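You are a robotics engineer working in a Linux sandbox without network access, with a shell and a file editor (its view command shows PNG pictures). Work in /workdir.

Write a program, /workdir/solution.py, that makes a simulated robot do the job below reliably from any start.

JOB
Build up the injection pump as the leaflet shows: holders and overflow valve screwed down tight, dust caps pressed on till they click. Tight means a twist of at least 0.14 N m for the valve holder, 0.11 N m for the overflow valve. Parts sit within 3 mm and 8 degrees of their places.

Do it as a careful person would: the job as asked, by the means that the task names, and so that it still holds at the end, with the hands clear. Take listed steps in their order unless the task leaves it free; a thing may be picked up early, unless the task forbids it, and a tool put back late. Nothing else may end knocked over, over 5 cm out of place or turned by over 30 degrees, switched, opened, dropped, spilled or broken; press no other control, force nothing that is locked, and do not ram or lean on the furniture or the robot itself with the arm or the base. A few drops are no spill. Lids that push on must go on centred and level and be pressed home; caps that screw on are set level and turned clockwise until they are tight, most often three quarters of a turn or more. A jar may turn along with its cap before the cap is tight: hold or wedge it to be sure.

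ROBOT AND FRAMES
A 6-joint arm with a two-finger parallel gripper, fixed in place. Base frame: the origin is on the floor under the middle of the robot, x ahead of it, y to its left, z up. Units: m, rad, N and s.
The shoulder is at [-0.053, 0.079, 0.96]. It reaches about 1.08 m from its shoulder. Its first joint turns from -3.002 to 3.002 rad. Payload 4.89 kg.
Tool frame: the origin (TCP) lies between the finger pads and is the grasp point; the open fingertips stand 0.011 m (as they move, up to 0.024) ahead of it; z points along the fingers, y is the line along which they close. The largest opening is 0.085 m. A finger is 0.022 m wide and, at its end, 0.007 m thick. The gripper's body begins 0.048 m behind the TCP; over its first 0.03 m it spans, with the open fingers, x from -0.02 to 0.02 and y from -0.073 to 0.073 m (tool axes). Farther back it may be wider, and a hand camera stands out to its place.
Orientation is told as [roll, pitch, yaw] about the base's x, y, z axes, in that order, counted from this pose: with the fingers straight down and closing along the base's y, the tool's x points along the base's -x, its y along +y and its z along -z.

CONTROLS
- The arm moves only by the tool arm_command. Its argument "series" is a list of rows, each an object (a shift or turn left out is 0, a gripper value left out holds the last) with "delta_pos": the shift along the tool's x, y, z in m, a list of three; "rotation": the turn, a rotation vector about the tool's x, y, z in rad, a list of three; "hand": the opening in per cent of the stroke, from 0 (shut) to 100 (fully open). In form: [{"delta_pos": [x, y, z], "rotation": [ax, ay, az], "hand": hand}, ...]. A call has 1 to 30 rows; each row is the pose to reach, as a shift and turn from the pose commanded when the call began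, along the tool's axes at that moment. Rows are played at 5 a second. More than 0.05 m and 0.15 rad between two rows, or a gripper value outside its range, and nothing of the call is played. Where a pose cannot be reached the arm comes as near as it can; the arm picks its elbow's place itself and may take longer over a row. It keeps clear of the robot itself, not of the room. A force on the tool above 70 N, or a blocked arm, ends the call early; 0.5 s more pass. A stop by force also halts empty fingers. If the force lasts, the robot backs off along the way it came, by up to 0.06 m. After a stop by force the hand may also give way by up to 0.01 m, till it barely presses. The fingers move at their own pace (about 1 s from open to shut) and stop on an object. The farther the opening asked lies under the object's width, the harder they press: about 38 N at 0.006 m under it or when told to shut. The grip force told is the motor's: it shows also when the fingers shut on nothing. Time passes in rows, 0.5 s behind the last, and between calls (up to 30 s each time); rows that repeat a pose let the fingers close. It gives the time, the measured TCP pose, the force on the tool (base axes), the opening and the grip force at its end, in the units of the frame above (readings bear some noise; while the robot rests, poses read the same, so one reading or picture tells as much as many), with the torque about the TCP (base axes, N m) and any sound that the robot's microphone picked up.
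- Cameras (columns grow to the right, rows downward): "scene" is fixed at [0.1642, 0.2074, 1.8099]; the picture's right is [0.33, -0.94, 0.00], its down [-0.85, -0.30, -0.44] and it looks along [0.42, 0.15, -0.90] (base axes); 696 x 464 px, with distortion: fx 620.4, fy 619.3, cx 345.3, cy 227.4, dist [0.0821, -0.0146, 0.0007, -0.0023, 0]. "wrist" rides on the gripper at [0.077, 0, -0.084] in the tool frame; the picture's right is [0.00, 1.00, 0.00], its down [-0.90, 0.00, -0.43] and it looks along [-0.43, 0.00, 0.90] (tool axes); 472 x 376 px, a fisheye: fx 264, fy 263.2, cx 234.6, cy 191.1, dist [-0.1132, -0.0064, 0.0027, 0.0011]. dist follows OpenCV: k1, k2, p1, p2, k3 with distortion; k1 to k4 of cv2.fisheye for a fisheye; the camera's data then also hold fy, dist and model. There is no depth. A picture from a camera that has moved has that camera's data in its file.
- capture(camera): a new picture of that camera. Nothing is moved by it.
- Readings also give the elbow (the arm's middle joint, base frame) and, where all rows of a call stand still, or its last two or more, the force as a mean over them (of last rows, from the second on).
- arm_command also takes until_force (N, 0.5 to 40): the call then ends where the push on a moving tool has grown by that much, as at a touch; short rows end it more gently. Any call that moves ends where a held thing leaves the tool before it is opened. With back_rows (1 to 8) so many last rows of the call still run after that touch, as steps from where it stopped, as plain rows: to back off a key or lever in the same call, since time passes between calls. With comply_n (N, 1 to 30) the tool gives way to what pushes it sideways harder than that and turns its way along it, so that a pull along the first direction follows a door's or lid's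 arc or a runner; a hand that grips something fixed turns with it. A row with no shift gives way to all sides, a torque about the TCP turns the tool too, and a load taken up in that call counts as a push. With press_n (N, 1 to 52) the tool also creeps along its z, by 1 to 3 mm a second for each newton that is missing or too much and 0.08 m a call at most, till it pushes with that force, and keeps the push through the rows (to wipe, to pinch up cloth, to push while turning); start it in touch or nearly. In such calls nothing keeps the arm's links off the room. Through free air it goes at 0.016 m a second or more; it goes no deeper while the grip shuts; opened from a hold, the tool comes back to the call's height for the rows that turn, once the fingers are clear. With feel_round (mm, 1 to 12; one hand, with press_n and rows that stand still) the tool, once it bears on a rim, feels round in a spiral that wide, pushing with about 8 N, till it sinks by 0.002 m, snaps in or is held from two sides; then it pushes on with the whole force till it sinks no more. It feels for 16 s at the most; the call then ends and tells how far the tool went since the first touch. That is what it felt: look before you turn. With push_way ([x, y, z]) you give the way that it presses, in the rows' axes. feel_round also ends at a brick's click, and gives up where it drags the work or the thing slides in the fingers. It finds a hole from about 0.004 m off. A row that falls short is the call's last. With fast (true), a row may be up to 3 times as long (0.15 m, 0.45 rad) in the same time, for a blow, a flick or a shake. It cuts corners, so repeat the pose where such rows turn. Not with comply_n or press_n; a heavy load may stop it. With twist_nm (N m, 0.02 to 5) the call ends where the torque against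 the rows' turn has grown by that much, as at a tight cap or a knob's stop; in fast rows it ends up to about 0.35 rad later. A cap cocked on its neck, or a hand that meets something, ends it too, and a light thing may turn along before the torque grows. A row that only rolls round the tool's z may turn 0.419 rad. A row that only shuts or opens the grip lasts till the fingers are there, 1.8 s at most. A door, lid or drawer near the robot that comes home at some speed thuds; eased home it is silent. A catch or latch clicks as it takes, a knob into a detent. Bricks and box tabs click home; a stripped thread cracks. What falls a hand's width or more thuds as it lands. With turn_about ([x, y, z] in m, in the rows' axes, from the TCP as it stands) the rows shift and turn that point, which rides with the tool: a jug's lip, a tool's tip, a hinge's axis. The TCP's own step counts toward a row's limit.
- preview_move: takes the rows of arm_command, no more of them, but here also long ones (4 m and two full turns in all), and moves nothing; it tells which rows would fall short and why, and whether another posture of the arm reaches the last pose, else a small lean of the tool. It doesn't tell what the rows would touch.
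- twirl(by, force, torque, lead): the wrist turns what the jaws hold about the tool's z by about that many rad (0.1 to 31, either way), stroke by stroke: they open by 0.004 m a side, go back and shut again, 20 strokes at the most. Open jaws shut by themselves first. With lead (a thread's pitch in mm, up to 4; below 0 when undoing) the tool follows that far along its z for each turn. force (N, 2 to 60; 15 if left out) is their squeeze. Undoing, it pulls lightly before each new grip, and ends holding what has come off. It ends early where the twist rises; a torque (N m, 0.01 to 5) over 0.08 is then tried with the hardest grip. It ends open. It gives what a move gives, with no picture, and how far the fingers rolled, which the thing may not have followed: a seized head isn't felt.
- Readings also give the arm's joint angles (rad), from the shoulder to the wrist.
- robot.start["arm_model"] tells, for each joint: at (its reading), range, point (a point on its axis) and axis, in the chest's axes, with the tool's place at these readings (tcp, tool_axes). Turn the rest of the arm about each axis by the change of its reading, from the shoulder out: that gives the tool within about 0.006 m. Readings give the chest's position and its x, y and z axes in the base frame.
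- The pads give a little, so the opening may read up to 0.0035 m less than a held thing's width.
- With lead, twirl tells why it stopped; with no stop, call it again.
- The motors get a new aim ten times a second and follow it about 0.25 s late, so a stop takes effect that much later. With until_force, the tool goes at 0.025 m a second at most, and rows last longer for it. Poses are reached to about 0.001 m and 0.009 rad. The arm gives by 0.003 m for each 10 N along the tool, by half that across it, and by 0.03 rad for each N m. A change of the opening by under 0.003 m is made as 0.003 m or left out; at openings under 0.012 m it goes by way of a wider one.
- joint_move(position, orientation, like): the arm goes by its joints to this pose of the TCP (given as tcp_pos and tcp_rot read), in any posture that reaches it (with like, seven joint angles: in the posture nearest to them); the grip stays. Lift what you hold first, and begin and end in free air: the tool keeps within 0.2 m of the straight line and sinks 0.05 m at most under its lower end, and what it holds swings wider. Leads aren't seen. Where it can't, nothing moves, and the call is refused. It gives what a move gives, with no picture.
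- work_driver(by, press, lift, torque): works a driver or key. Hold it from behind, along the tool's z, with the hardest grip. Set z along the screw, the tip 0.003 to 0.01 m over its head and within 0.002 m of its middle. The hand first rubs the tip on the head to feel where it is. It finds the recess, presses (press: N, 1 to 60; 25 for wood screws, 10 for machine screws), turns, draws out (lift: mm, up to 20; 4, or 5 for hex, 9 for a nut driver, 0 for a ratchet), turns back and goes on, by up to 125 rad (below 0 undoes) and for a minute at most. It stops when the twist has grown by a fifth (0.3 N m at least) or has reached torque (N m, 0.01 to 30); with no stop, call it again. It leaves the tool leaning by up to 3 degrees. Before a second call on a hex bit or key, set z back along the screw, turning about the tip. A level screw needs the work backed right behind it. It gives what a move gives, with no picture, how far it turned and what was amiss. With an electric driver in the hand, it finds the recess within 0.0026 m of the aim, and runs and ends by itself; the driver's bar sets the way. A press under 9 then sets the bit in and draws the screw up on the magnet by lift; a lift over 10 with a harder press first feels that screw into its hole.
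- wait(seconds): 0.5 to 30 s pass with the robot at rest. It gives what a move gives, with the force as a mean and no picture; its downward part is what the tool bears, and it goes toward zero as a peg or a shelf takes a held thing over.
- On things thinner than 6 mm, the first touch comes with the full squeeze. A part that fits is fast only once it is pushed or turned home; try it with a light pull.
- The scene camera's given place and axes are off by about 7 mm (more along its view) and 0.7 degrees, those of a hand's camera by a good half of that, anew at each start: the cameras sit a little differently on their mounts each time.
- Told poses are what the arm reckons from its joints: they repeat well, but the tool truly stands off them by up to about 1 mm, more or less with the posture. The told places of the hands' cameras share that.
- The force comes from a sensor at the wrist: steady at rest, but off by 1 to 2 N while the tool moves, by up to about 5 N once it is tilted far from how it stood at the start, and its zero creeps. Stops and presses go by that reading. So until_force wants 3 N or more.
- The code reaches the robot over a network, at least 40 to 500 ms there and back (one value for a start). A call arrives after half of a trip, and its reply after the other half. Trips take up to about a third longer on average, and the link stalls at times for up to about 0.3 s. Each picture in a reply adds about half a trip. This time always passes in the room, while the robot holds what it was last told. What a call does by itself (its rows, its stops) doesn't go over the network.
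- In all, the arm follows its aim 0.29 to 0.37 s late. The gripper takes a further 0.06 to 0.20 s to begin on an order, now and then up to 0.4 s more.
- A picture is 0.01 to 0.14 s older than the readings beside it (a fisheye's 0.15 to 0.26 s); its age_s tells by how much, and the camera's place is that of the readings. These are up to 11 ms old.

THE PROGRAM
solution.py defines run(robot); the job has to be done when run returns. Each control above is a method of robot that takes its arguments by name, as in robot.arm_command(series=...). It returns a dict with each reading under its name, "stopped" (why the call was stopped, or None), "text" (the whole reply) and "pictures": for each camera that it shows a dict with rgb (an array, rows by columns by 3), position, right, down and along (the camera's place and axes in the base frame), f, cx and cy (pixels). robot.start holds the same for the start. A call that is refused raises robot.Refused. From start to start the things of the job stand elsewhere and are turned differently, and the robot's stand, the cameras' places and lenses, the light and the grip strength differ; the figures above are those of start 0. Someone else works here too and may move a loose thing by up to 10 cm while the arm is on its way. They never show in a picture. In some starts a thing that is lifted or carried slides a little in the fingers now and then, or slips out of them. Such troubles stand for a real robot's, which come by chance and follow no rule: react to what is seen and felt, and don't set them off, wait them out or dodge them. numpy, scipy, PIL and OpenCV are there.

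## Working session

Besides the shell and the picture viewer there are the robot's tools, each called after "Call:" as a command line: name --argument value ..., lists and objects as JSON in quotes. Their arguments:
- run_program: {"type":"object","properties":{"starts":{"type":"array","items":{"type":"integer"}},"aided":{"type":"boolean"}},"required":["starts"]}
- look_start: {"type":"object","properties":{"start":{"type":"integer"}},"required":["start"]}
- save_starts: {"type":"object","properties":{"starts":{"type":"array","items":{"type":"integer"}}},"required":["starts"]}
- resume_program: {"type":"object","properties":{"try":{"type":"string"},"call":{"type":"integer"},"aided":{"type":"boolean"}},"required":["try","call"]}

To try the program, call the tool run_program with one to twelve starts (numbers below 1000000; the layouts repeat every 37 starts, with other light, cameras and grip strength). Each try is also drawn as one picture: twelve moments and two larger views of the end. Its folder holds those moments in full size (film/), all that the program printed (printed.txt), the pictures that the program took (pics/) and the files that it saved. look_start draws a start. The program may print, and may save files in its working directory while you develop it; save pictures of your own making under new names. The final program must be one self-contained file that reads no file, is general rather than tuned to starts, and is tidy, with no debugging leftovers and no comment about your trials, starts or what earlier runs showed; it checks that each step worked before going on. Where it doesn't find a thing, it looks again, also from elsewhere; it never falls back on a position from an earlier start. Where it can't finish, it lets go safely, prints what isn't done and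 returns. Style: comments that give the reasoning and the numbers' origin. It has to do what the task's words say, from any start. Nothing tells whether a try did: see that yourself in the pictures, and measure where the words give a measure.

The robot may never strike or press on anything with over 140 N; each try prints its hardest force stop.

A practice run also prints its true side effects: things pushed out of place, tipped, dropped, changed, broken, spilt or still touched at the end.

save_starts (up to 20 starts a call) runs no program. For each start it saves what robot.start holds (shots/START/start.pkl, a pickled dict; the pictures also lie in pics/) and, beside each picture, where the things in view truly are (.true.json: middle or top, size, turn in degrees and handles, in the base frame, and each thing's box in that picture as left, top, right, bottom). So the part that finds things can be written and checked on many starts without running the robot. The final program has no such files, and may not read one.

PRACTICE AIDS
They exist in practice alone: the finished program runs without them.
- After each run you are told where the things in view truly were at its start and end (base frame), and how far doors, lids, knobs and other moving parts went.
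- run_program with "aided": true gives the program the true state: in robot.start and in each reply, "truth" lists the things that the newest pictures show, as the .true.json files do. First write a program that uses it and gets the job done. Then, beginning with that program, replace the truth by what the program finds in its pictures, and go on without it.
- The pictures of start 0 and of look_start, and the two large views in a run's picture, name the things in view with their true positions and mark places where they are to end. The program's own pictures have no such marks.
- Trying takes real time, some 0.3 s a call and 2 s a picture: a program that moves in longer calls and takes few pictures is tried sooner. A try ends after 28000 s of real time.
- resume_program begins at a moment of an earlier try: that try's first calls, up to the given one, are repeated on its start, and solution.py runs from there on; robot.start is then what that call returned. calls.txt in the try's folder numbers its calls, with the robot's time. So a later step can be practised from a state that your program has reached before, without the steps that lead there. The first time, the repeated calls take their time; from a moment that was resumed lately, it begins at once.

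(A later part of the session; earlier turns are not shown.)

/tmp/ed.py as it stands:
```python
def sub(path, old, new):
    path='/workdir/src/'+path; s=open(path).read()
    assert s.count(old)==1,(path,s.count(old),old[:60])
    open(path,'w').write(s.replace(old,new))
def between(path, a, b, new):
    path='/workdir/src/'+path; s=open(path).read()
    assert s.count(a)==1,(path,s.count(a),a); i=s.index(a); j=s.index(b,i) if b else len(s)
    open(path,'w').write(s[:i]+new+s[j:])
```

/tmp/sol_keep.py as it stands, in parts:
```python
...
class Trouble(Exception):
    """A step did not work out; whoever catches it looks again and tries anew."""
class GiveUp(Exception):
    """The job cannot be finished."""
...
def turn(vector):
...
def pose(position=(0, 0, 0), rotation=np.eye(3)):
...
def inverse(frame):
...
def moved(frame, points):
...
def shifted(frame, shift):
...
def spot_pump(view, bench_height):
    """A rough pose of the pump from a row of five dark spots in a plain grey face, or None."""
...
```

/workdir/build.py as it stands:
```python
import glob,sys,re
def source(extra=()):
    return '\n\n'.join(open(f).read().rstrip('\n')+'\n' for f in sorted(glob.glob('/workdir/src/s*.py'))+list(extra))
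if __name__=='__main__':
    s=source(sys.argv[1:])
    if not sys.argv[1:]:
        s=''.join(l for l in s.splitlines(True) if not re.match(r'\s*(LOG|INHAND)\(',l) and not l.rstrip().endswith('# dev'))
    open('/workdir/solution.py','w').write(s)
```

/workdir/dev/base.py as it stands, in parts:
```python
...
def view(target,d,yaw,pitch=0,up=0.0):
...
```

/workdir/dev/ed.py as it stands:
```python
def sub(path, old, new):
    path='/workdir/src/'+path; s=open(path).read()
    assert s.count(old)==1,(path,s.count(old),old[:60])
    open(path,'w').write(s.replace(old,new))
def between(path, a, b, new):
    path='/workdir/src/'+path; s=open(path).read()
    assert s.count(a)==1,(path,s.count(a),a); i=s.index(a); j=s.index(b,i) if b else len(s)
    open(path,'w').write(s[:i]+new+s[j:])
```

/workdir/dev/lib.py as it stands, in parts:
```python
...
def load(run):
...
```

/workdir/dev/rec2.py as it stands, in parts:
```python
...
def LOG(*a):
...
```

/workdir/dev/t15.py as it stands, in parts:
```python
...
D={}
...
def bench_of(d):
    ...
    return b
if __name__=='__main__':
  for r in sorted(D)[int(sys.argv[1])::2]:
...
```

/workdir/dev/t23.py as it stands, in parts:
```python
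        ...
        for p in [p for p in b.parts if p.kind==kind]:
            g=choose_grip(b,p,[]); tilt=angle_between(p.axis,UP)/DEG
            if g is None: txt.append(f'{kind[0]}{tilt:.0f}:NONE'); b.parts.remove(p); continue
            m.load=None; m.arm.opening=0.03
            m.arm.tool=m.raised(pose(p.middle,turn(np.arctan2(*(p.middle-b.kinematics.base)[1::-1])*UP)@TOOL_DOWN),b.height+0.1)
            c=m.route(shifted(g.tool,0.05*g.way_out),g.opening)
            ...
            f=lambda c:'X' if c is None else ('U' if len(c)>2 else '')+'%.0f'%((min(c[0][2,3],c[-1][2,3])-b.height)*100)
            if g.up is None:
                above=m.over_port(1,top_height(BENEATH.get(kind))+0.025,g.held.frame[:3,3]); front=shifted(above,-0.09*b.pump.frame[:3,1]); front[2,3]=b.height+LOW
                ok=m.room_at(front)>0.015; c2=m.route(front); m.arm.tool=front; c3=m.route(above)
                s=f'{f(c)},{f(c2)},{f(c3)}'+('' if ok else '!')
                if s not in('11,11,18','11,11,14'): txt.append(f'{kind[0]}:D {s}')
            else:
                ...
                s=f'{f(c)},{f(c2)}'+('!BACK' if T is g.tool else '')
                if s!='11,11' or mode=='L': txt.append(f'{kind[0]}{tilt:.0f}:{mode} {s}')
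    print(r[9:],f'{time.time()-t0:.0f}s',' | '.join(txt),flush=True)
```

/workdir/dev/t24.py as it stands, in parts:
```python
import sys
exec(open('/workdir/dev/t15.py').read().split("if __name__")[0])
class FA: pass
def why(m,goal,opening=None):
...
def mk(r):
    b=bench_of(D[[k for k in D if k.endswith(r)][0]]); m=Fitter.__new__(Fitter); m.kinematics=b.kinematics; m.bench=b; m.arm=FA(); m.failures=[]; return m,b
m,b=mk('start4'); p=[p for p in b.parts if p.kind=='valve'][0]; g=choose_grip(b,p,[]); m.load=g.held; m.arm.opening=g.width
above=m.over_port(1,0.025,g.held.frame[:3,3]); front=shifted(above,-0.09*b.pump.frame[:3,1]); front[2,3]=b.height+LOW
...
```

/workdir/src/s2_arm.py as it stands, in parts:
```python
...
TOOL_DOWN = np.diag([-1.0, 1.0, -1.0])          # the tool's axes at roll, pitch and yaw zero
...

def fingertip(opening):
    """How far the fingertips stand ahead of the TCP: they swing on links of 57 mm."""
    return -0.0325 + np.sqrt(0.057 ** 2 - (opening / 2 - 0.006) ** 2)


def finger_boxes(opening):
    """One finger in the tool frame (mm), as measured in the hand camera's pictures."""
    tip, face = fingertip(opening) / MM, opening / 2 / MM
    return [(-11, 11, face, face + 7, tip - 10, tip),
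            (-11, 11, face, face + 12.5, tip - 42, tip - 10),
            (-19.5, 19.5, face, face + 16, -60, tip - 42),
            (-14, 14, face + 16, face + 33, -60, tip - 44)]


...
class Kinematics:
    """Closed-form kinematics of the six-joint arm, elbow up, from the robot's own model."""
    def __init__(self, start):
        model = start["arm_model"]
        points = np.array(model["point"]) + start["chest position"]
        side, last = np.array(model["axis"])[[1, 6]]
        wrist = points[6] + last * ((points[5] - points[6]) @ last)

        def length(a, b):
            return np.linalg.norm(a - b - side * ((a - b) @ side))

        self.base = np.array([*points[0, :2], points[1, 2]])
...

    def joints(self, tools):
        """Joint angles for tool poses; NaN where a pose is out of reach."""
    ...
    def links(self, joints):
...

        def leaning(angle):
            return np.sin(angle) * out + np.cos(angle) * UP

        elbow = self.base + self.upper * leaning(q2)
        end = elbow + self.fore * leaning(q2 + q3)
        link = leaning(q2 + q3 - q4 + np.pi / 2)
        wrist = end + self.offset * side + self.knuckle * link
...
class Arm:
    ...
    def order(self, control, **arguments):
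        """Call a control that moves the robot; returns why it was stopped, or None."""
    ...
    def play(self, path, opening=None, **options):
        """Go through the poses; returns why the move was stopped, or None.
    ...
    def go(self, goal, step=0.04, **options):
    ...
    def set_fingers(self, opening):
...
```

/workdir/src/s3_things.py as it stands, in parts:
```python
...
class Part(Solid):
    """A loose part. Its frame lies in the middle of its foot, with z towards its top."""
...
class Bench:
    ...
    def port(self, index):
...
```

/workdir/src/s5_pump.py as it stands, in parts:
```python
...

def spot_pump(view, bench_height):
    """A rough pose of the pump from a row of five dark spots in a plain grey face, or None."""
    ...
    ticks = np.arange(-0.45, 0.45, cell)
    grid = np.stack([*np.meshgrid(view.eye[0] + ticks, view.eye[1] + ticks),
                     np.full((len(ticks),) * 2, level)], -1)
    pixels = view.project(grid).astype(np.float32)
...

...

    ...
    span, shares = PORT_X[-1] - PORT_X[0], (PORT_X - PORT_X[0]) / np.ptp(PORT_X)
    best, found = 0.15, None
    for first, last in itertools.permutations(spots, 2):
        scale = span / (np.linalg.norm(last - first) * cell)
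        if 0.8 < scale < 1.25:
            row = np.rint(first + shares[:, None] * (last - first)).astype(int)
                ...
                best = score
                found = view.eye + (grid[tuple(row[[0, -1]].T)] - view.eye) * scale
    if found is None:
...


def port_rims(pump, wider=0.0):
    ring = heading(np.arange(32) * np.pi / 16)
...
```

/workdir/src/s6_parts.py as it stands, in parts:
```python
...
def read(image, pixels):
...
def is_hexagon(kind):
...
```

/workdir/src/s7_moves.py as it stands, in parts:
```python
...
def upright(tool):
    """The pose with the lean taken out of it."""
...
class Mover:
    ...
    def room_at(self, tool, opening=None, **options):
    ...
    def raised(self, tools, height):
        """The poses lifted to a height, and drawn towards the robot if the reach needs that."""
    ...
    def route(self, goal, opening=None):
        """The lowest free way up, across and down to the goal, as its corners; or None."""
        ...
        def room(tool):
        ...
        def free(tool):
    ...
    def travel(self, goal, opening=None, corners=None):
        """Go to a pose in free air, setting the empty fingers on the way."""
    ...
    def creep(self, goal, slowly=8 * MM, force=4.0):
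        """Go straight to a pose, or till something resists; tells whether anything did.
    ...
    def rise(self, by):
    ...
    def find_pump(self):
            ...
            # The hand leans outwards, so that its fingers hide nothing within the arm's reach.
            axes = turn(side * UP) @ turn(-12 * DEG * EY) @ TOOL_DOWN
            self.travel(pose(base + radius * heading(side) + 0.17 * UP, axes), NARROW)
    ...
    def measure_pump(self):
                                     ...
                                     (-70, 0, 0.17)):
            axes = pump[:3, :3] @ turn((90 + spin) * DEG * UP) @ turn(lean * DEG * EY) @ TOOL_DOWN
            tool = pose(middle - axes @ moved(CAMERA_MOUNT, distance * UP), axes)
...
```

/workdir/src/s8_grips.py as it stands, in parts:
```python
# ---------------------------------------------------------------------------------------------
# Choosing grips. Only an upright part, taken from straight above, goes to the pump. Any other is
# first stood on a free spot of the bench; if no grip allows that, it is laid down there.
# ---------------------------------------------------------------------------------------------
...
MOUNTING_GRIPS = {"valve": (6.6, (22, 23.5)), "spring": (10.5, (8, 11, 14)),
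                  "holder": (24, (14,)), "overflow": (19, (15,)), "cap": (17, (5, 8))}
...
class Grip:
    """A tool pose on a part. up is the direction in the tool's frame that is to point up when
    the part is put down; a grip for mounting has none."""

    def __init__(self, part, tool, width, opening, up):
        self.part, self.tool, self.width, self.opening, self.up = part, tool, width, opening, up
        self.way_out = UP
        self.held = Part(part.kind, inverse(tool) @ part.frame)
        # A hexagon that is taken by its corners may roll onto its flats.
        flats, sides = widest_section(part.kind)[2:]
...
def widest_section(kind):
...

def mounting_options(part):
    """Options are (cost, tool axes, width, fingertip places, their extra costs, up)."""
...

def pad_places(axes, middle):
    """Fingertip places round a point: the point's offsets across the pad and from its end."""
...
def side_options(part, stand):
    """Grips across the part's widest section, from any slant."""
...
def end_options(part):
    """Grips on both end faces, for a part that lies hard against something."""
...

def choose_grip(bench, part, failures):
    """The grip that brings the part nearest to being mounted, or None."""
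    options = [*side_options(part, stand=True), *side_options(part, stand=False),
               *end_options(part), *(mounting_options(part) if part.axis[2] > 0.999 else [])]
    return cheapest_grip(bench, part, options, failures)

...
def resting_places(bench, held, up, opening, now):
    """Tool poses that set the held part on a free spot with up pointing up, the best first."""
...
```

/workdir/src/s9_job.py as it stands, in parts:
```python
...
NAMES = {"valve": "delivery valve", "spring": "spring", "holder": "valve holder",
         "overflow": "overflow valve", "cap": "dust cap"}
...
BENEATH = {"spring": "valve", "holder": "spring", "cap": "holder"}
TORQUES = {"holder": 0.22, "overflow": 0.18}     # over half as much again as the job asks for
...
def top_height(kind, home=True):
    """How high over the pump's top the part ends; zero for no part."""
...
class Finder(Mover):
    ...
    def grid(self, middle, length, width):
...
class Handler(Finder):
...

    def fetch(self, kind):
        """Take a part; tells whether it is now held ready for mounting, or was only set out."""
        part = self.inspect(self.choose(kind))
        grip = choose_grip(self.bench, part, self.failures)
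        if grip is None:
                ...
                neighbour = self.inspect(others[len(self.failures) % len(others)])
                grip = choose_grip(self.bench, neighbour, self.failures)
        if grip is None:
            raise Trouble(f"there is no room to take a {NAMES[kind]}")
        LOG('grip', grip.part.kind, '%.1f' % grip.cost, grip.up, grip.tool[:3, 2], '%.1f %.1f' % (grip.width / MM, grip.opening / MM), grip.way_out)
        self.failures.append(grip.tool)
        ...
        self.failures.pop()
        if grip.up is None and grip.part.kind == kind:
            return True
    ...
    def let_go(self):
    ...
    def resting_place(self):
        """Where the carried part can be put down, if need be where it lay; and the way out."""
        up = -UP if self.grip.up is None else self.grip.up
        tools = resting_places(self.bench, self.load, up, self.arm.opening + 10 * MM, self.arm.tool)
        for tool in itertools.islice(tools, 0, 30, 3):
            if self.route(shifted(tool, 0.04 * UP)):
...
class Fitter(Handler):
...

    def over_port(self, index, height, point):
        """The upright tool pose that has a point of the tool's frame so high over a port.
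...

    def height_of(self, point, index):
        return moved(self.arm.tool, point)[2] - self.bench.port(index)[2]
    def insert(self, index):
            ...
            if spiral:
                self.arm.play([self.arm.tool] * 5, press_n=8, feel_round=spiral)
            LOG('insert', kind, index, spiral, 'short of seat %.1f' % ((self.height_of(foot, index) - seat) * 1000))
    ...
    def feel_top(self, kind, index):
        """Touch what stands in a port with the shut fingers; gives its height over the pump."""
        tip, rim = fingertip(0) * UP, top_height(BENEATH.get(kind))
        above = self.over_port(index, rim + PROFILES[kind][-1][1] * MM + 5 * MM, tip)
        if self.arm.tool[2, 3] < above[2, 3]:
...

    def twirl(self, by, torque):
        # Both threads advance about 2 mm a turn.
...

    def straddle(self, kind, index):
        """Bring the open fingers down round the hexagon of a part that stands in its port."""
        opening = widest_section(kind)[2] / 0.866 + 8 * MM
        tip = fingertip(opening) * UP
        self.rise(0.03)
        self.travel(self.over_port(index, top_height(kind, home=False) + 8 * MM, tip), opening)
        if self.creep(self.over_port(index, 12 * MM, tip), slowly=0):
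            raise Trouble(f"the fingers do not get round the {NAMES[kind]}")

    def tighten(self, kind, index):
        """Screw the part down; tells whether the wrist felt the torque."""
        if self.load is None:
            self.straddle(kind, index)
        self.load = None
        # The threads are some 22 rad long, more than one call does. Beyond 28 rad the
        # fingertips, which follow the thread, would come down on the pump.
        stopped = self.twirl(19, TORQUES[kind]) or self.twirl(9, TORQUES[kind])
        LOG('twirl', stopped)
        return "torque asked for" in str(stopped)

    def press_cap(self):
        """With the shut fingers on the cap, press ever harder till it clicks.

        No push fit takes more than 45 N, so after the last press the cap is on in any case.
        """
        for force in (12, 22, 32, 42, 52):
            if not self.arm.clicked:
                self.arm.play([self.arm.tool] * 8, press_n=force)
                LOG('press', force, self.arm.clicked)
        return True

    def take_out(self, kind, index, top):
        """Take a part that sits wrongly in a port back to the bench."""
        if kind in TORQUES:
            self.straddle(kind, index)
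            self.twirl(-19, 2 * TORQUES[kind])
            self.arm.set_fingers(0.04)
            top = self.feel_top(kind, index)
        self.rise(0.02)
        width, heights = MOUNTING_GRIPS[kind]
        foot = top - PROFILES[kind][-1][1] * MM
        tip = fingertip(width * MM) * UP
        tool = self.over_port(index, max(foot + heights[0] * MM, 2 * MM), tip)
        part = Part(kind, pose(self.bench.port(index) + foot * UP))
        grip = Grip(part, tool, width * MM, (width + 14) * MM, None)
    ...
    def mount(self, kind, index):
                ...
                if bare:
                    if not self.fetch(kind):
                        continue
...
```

```bash
cd /workdir && cat > dev/t25.py <<'EOF'
import sys
exec(open('/workdir/dev/t15.py').read().split("if __name__")[0])
for r in sorted(D):
    b=bench_of(D[r]); K=b.kinematics
    print(r[9:],K.base.round(3),'h %.3f'%b.height,np.array([np.linalg.norm((b.port(i)-K.base)[:2]) for i in range(5)]).round(3))
# all layouts, roughly, from the scene camera
class SV:
    def __init__(s,p):
        s.rgb=p['rgb']; s.eye=np.array(p['position']); s.R=np.array([p['right'],p['down'],p['along']]); s.p=p
        s.light=np.float32(np.linspace(0,1,256)**2.2)[s.rgb]
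    def project(s,X):
        l=(X-s.eye)@s.R.T; x=l[...,:2]/l[...,2:]; r2=(x**2).sum(-1,keepdims=True); d=s.p['dist']
        return x*(1+d[0]*r2+d[1]*r2**2)*[s.p['f'],s.p['fy']]+[s.p['cx'],s.p['cy']]
    def shows(s,px): return np.all((px>3)&(px<[690,460]),-1)
import re
src=build.source(); i=src.index('def spot_pump'); j=src.index('def port_rims')
code=src[i:j].replace('view.eye[0] + ticks, view.eye[1] + ticks','0.7 + ticks, 0.1 + 0*ticks[0] + np.arange(-0.6,0.6,cell)').replace('(len(ticks),) * 2','(len(np.arange(-0.6,0.6,cell)),len(ticks))').replace('0.8 < scale < 1.25','0.95 < scale < 1.05').replace('0.15, None','0.03, None').replace('(grid[tuple(row[[0, -1]].T)] - view.eye) * scale','(grid[tuple(row[[0, -1]].T)] - view.eye)')
exec(code)
for s in range(37):
    st=pickle.load(open(f'/workdir/shots/{s}/start.pkl','rb')); K=Kinematics(st)
    P=spot_pump(SV(st['pictures']['scene']),0.74)
    print(s,K.base.round(3),None if P is None else np.array([np.linalg.norm((moved(P,[x,0,0])-K.base)[:2]) for x in PORT_X[[0,-1]]]).round(3),end=' | ' if s%3<2 else '\n')
EOF
export OMP_NUM_THREADS=1 OPENBLAS_NUM_THREADS=1; python3 dev/t25.py 2>&1 | tail -32
```

```text
start1 [ 0.06 -0.    0.96] h 0.740 [0.754 0.731 0.711 0.694 0.679]
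start5 [0.06 0.   0.96] h 0.740 [0.916 0.894 0.874 0.856 0.84 ]
start0 [ 0.06 -0.    0.96] h 0.740 [0.806 0.781 0.758 0.737 0.718]
start10 [0.06 0.   0.96] h 0.740 [0.816 0.799 0.784 0.771 0.761]
start11 [ 0.06 -0.    0.96] h 0.740 [0.747 0.725 0.705 0.688 0.673]
start13 [0.06 0.   0.96] h 0.740 [0.791 0.774 0.759 0.746 0.737]
start15 [ 0.06 -0.    0.96] h 0.740 [0.735 0.713 0.694 0.678 0.664]
start16 [0.06 0.   0.96] h 0.740 [0.717 0.731 0.748 0.768 0.791]
start2 [0.06 0.   0.96] h 0.739 [0.714 0.734 0.756 0.78  0.808]
start3 [ 0.06 -0.    0.96] h 0.740 [0.761 0.739 0.719 0.702 0.688]
start4 [ 0.06 -0.    0.96] h 0.740 [0.919 0.899 0.881 0.866 0.852]
start7 [0.06 0.   0.96] h 0.739 [0.771 0.765 0.762 0.762 0.765]
start8 [0.06 0.   0.96] h 0.740 [0.744 0.721 0.702 0.685 0.671]
start9 [ 0.06 -0.    0.96] h 0.740 [0.892 0.872 0.854 0.839 0.825]
0 [ 0.06 -0.    0.96] [0.709 0.798] | 1 [ 0.06 -0.    0.96] [0.684 0.764] | 2 [0.06 0.   0.96] [0.707 0.796]
3 [ 0.06 -0.    0.96] [0.694 0.769] | 4 [ 0.06 -0.    0.96] [0.948 0.873] | 5 [0.06 0.   0.96] [0.928 0.849]
6 [0.06 0.   0.96] [0.749 0.82 ] | 7 [0.06 0.   0.96] None | 8 [0.06 0.   0.96] [0.756 0.679]
9 [ 0.06 -0.    0.96] [0.913 0.844] | 10 [0.06 0.   0.96] [0.812 0.758] | 11 [ 0.06 -0.    0.96] [0.765 0.694]
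12 [ 0.06 -0.    0.96] None | 13 [0.06 0.   0.96] [0.804 0.748] | 14 [ 0.06 -0.    0.96] [0.846 0.763]
15 [ 0.06 -0.    0.96] [0.756 0.681] | 16 [0.06 0.   0.96] [0.93  0.746] | 17 [ 0.06 -0.    0.96] [0.726 0.666]
18 [0.06 0.   0.96] [0.763 0.686] | 19 [ 0.06 -0.    0.96] [0.708 0.777] | 20 [0.06 0.   0.96] [0.865 0.784]
21 [ 0.06 -0.    0.96] [0.78 0.77] | 22 [ 0.06 -0.    0.96] [0.74 0.83] | 23 [0.06 0.   0.96] [0.804 0.699]
24 [0.06 0.   0.96] [0.812 0.742] | 25 [ 0.06 -0.    0.96] [0.885 0.815] | 26 [0.06 0.   0.96] [0.638 0.701]
27 [ 0.06 -0.    0.96] [0.746 0.668] | 28 [0.06 0.   0.96] [0.752 0.845] | 29 [0.06 0.   0.96] [0.773 0.695]
30 [0.06 0.   0.96] [0.758 0.687] | 31 [0.06 0.   0.96] [0.692 0.698] | 32 [0.06 0.   0.96] [0.795 0.855]
33 [0.06 0.   0.96] [0.853 0.799] | 34 [ 0.06 -0.    0.96] [0.753 0.69 ] | 35 [0.06 0.   0.96] [0.804 0.862]
36 [0.06 0.   0.96] [0.729 0.661] | 
```

```bash
cd /workdir && cat > /tmp/e3.py <<'EOF'
exec(open('/workdir/dev/ed.py').read())
sub('s8_grips.py','''# Choosing grips. Only an upright part, taken from straight above, goes to the pump. Any other is
# first stood on a free spot of the bench; if no grip allows that, it is laid down there.''','''# Choosing grips. Only an upright part, taken from above, goes to the pump. Any other is first
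# stood on a free spot of the bench; if no grip allows that, it is laid down there.''')
sub('s8_grips.py','''    the part is put down; a grip for mounting has none."""

    def __init__(self, part, tool, width, opening, up):
        self.part, self.tool, self.width, self.opening, self.up = part, tool, width, opening, up
        self.way_out = UP
        self.held = Part(part.kind, inverse(tool) @ part.frame)
''','''    the part is put down; a grip for mounting gives none, as it keeps the part upright."""

    def __init__(self, part, tool, width, opening, up):
        self.part, self.tool, self.width, self.opening = part, tool, width, opening
        self.held = Part(part.kind, inverse(tool) @ part.frame)
        self.mounts, self.up, self.way_out = up is None, self.held.axis if up is None else up, UP
''')
between('s8_grips.py','def mounting_options(','def pad_places(','''def leaning(lean):
    """The tool's axes when it leans by this much towards x, about the line on which it closes."""
    return turn(-lean * EY) @ TOOL_DOWN


def corner_drop(lean):
    """How much lower than its middle the corner of a leaning fingertip is."""
    return 11 * MM * np.sin(lean)


def mounting_options(part, lean):
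    """Options are (cost, tool axes, width, fingertip places, their extra costs, up)."""
    width, heights = MOUNTING_GRIPS[part.kind]
    hexagon = is_hexagon(part.kind)
    aside, height = np.reshape(np.meshgrid([0] if hexagon else [0, -3, 3, -6, 6], heights), (2, -1))
    extra = abs(aside) / 5 + (height - heights[0]) / 6
    offsets = np.stack([aside * MM, 0 * aside, height * MM + corner_drop(lean)], 1)
    for spin in np.arange(30, 390, 60 if hexagon else 15) * DEG:
        spun = part.frame @ pose(rotation=turn(spin * UP))
        yield 0.0, spun[:3, :3] @ leaning(lean), width * MM, moved(spun, offsets), extra, None


''')
sub('s8_grips.py','''def choose_grip(bench, part, failures):
    """The grip that brings the part nearest to being mounted, or None."""
    options = [*side_options(part, stand=True), *side_options(part, stand=False),
               *end_options(part), *(mounting_options(part) if part.axis[2] > 0.999 else [])]
''','''def choose_grip(bench, part, failures, lean):
    """The grip that brings the part nearest to being mounted by a hand with that lean, or None."""
    options = [*side_options(part, stand=True), *side_options(part, stand=False),
               *end_options(part), *(mounting_options(part, lean) if part.axis[2] > 0.999 else [])]
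''')
sub('s9_job.py','def fetch(self, kind):','def fetch(self, kind, lean):')
sub('s9_job.py','choose_grip(self.bench, part, self.failures)','choose_grip(self.bench, part, self.failures, lean)')
sub('s9_job.py','choose_grip(self.bench, neighbour, self.failures)','choose_grip(self.bench, neighbour, self.failures, 0)')
sub('s9_job.py','if grip.up is None and grip.part.kind == kind:','if grip.mounts and grip.part.kind == kind:')
sub('s9_job.py',"grip.cost, grip.up,","grip.cost, grip.mounts or grip.up,")
sub('s9_job.py','''        up = -UP if self.grip.up is None else self.grip.up
        tools = resting_places(self.bench, self.load, up, self.arm.opening + 10 * MM, self.arm.tool)
''','''        tools = resting_places(self.bench, self.load, self.grip.up, self.arm.opening + 10 * MM,
                               self.arm.tool)
''')
between('s9_job.py','    def over_port(','    def height_of(','''    def outward(self, index):
        """Axes whose x points from the robot to a port."""
        return turn(np.arctan2(*(self.bench.port(index) - self.kinematics.base)[1::-1]) * UP)

    def lean_at(self, index, height=0.1, elbow=0.25):
        """How far the hand must lean outwards to get so high over a port with a bent elbow.

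        Upright, it reaches 0.89 m there; each degree adds 4.6 mm. No work is higher than 0.1 m.
        """
        for lean in np.arange(0, 25, 0.5) * DEG:
            axes = self.outward(index) @ leaning(lean)
            tool = pose(self.bench.port(index) + (height - fingertip(0)) * UP
                        - fingertip(0) * axes[:, 2], axes)
            if self.kinematics.joints(tool)[2] > elbow:
                return lean
        raise GiveUp("the pump is out of reach")

    def over_port(self, index, height, point):
        """The tool pose that has a point of the tool's frame so high over a port."""
        axes = self.outward(index) @ leaning(self.lean_at(index))
        return pose(self.bench.port(index) + height * UP - axes @ point, axes)

    def push(self, force, rows, **options):
        """Press straight down for so many rows."""
        down = (-UP @ self.arm.tool[:3, :3]).tolist()
        self.arm.play([self.arm.tool] * rows, press_n=force, push_way=down, **options)

''')
sub('s9_job.py','self.arm.play([self.arm.tool] * 5, press_n=8, feel_round=spiral)','self.push(8, 5, feel_round=spiral)')
sub('s9_job.py','self.arm.play([self.arm.tool] * 8, press_n=force)','self.push(force, 8)')
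sub('s9_job.py','''        tip, rim = fingertip(0) * UP, top_height(BENEATH.get(kind))
''','''        # Leaning fingertips touch with their lower edge, so that is brought near the middle.
        tip = np.array([8 * MM * (self.lean_at(index) > 0), 0, fingertip(0)])
        rim = top_height(BENEATH.get(kind))
''')
between('s9_job.py','    def twirl(','    def press_cap(','''    def straddle(self, kind, index):
        """Bring the open fingers down round the hexagon of a part that stands in its port."""
        opening = widest_section(kind)[2] / 0.866 + 8 * MM
        tip = fingertip(opening) * UP
        self.rise(0.03)
        self.travel(self.over_port(index, top_height(kind, home=False) + 8 * MM, tip), opening)
        if self.creep(self.over_port(index, 12 * MM, tip), slowly=0):
            raise Trouble(f"the fingers do not get round the {NAMES[kind]}")

    def screw(self, index, turns, torque):
        """Twirl the part between the fingers by each of the angles; gives what stopped that."""
        def tilt(angle):
            pads = pose(moved(self.arm.tool, 0.018 * UP))
            swing = pose(rotation=turn(-angle * self.outward(index)[:, 1]))
            if angle:
                self.arm.go(pads @ swing @ inverse(pads) @ self.arm.tool)

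        # The hand rolls about its own axis, so at a far port it stands as upright as it can.
        spare = self.lean_at(index) - self.lean_at(index, height=0.036, elbow=0.19)
        if spare and self.load is not None:
            self.let_go()
        self.load = stopped = None
        tilt(-spare)
        for by in turns:
            # Both threads advance about 2 mm a turn.
            stopped = stopped or self.arm.order(self.robot.twirl, by=by, force=15, torque=torque,
                                                lead=2 * np.sign(by))
        if turns[0] < 0:
            self.arm.set_fingers(self.arm.opening + 8 * MM)      # undoing may end in a hold
        tilt(spare)
        LOG('twirl', stopped, 'lean %.1f - %.1f' % (self.lean_at(index) / DEG, spare / DEG))
        return stopped

    def tighten(self, kind, index):
        """Screw the part down; tells whether the wrist felt the torque."""
        if self.load is None:
            self.straddle(kind, index)
        # The threads are some 22 rad long, more than one call does. Beyond 28 rad the
        # fingertips, which follow the thread, would come down on the pump.
        return "torque asked for" in str(self.screw(index, (19, 9), TORQUES[kind]))

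''')
sub('s9_job.py','''            self.twirl(-19, 2 * TORQUES[kind])
            self.arm.set_fingers(0.04)
''','''            self.screw(index, [-19], 2 * TORQUES[kind])
''')
sub('s9_job.py','''        tip = fingertip(width * MM) * UP
        tool = self.over_port(index, max(foot + heights[0] * MM, 2 * MM), tip)
''','''        height = max(foot + heights[0] * MM, 2 * MM) + corner_drop(self.lean_at(index))
        tool = self.over_port(index, height, fingertip(width * MM) * UP)
''')
sub('s9_job.py','if not self.fetch(kind):','if not self.fetch(kind, self.lean_at(index)):')
sub('s7_moves.py','''            axes = turn(side * UP) @ turn(-12 * DEG * EY) @ TOOL_DOWN''','''            axes = turn(side * UP) @ leaning(12 * DEG)''')
sub('s7_moves.py','''turn((90 + spin) * DEG * UP) @ turn(lean * DEG * EY) @ TOOL_DOWN''','''turn((90 + spin) * DEG * UP) @ leaning(-lean * DEG)''')
sub('s8_grips.py','''def leaning(lean):
    """The tool's axes when it leans by this much towards x, about the line on which it closes."""
    return turn(-lean * EY) @ TOOL_DOWN


''','')
sub('s2_arm.py','''def fingertip(opening):''','''def leaning(lean):
    """The tool's axes when it leans by this much towards x, about the line on which it closes."""
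    return turn(-lean * EY) @ TOOL_DOWN


def fingertip(opening):''')
sub('s2_arm.py','''        def leaning(angle):
            return np.sin(angle) * out + np.cos(angle) * UP

        elbow = self.base + self.upper * leaning(q2)
        end = elbow + self.fore * leaning(q2 + q3)
        link = leaning(q2 + q3 - q4 + np.pi / 2)''','''        def towards(angle):
            return np.sin(angle) * out + np.cos(angle) * UP

        elbow = self.base + self.upper * towards(q2)
        end = elbow + self.fore * towards(q2 + q3)
        link = towards(q2 + q3 - q4 + np.pi / 2)''')
EOF
python3 /tmp/e3.py && python3 - <<'EOF'
s=open('/workdir/dev/t23.py').read()
s=s.replace("g=choose_grip(b,p,[]);","g=choose_grip(b,p,[],m.lean_at(0));").replace("if g.up is None:","if g.mounts:").replace("m.over_port(1,","m.over_port(0,").replace("b.height+0.1)","b.height+0.16)")
s=s.replace("print(r[9:],","print(r[9:],[(round(m.lean_at(i)/DEG,1),round(m.lean_at(i,0.036,0.19)/DEG,1)) for i in range(2) if m.lean_at(i)],")
s=s.replace("if s not in('11,11,18','11,11,14')","if 'X' in s or '!' in s or 'U' in s").replace("if s!='11,11' or mode=='L'","if 'X' in s or '!' in s or 'U' in s")
open('/workdir/dev/t23.py','w').write(s)
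EOF
export OMP_NUM_THREADS=1 OPENBLAS_NUM_THREADS=1; (python3 dev/t23.py 0 > /tmp/o0 2>&1 & python3 dev/t23.py 1 > /tmp/o1 2>&1; wait); cat /tmp/o0 /tmp/o1; python3 build.py dev/rec2.py; python3 -m pyflakes solution.py 2>&1 | head
```

```text
start1 [] 6s 
start0 [] 7s 
start11 [] 10s 
start15 [] 6s 
start2 [] 18s s0:S X,11!BACK
start4 [(np.float64(7.0), np.float64(3.0)), (np.float64(3.0), np.float64(0.0))] 6s 
start8 [] 6s 
start5 [(np.float64(6.5), np.float64(2.5)), (np.float64(2.0), np.float64(0.0))] 7s 
start10 [] 5s 
start13 [] 8s 
start16 [] 6s 
start3 [] 11s 
start7 [] 8s 
start9 [(np.float64(1.5), np.float64(0.0))] 17s 
python3.13: No module named pyflakes
```

```bash
cd /workdir && python3 - <<'EOF'
s=open('/workdir/dev/t24.py').read()
s=s[:s.index("m,b=mk('start4')")]+'''
m,b=mk('start2'); b.parts=[p for p in b.parts if p.kind!='valve']
for p in [p for p in b.parts if p.kind=='spring']:
    g=choose_grip(b,p,[],0); m.load=None; m.arm.opening=0.03
    m.arm.tool=m.raised(pose(p.middle,turn(np.arctan2(*(p.middle-b.kinematics.base)[1::-1])*UP)@TOOL_DOWN),b.height+0.16)
    print(moved(inverse(b.pump.frame),p.middle),g.cost,g.way_out,g.tool[:3,2],g.opening)
    if m.route(shifted(g.tool,0.05*g.way_out),g.opening) is None:
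        why(m,shifted(g.tool,0.05*g.way_out),g.opening)
        print([round(1000*m.room_at(shifted(g.tool,0.05*g.way_out+z*UP),g.opening)) for z in np.arange(0,0.1,0.01)])
    b.parts.remove(p)
'''
open('/workdir/dev/t24.py','w').write(s)
EOF
export OMP_NUM_THREADS=1 OPENBLAS_NUM_THREADS=1; python3 dev/t24.py
```

```text
[-0.0502 -0.1179  0.0105] 0.012791430186828264 [0. 0. 1.] [ 0.  0. -1.] 0.0225
[-0.1853 -0.008   0.0105] 3.376042939534375 [0. 0. 1.] [ 0.0338 -0.2566 -0.9659] 0.0225
 ends [-0.42  0.53  1.54  2.07  1.57 -0.2 ] [-0.33  0.62  1.68  2.43  1.8   1.09] 24 10 [ 0.7152 -0.1493  0.8991] [ 0.7145 -0.1437  0.8204]
   0.11 7 16 2 [ 0.7159 -0.147   0.8722] [-0.38  0.55  1.61  2.22  1.7   0.5 ] [('2', '207'), ('185', '262')]
   0.18 18 22 10 [ 0.7145 -0.1437  0.8627] [-0.33  0.56  1.66  2.34  1.8   1.09] [('10', '197'), ('181', '258')]
   0.27 30 34 10 [ 0.7145 -0.1437  0.8639] [-0.33  0.56  1.66  2.33  1.8   1.09] [('10', '198'), ('182', '259')]
[10, 10, 10, 10, 10, 10, 13, 21, 30, 30]
[-0.1103 -0.2297  0.0105] 0.004097941229554363 [0. 0. 1.] [ 0.  0. -1.] 0.0225
[-0.4617 -0.1181  0.0105] 0.0022574662868389108 [0. 0. 1.] [ 0.  0. -1.] 0.0225
```

```bash
cd /workdir && cat > /tmp/e4.py <<'EOF'
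exec(open('/workdir/dev/ed.py').read())
between('s7_moves.py','        def free(tool):','        heights = self','''        def free(tool):
            # 15 mm of room; less only over and close by an end that has less itself.
            needed = min(15 * MM, *[little + 0.15 * np.linalg.norm((tool - end)[:3, 3] * [1, 1, 0.1])
                                    for end, little in ends])
            return room(tool) > max(needed - MM, -0.5)

        ends = [(tool, 0.6 * room(tool)) for tool in (start, goal)]
''')
EOF
python3 /tmp/e4.py; export OMP_NUM_THREADS=1 OPENBLAS_NUM_THREADS=1; python3 dev/t24.py; python3 build.py dev/rec2.py; python3 - <<'EOF'
import ast,builtins,sys
src=open('/workdir/solution.py').read(); t=ast.parse(src)
names={n.id for n in ast.walk(t) if isinstance(n,ast.Name) and isinstance(n.ctx,ast.Load)}
defined={n.id for n in ast.walk(t) if isinstance(n,ast.Name) and not isinstance(n.ctx,ast.Load)}|{n.name for n in ast.walk(t) if isinstance(n,(ast.FunctionDef,ast.ClassDef,ast.ExceptHandler))}|{a.arg for a in ast.walk(t) if isinstance(a,ast.arg)}|{(a.asname or a.name) for a in ast.walk(t) if isinstance(a,ast.alias)}|set(dir(builtins))
print('undefined',names-defined)
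attrs={n.attr for n in ast.walk(t) if isinstance(n,ast.Attribute) and isinstance(n.ctx,ast.Load) and isinstance(n.value,ast.Name) and n.value.id=='self'}
have={n.attr for n in ast.walk(t) if isinstance(n,ast.Attribute) and isinstance(n.ctx,ast.Store)}|defined
print('attrs',attrs-have)
EOF
free -m
```

```text
[-0.0502 -0.1179  0.0105] 0.012791430186828264 [0. 0. 1.] [ 0.  0. -1.] 0.0225
[-0.1853 -0.008   0.0105] 3.376042939534375 [0. 0. 1.] [ 0.0338 -0.2566 -0.9659] 0.0225
[-0.1103 -0.2297  0.0105] 0.004097941229554363 [0. 0. 1.] [ 0.  0. -1.] 0.0225
[-0.4617 -0.1181  0.0105] 0.0022574662868389108 [0. 0. 1.] [ 0.  0. -1.] 0.0225
undefined set()
attrs set()
               total        used        free      shared  buff/cache   available
Mem:            3984         368        3494          13         347        3616
Swap:              0           0           0
```

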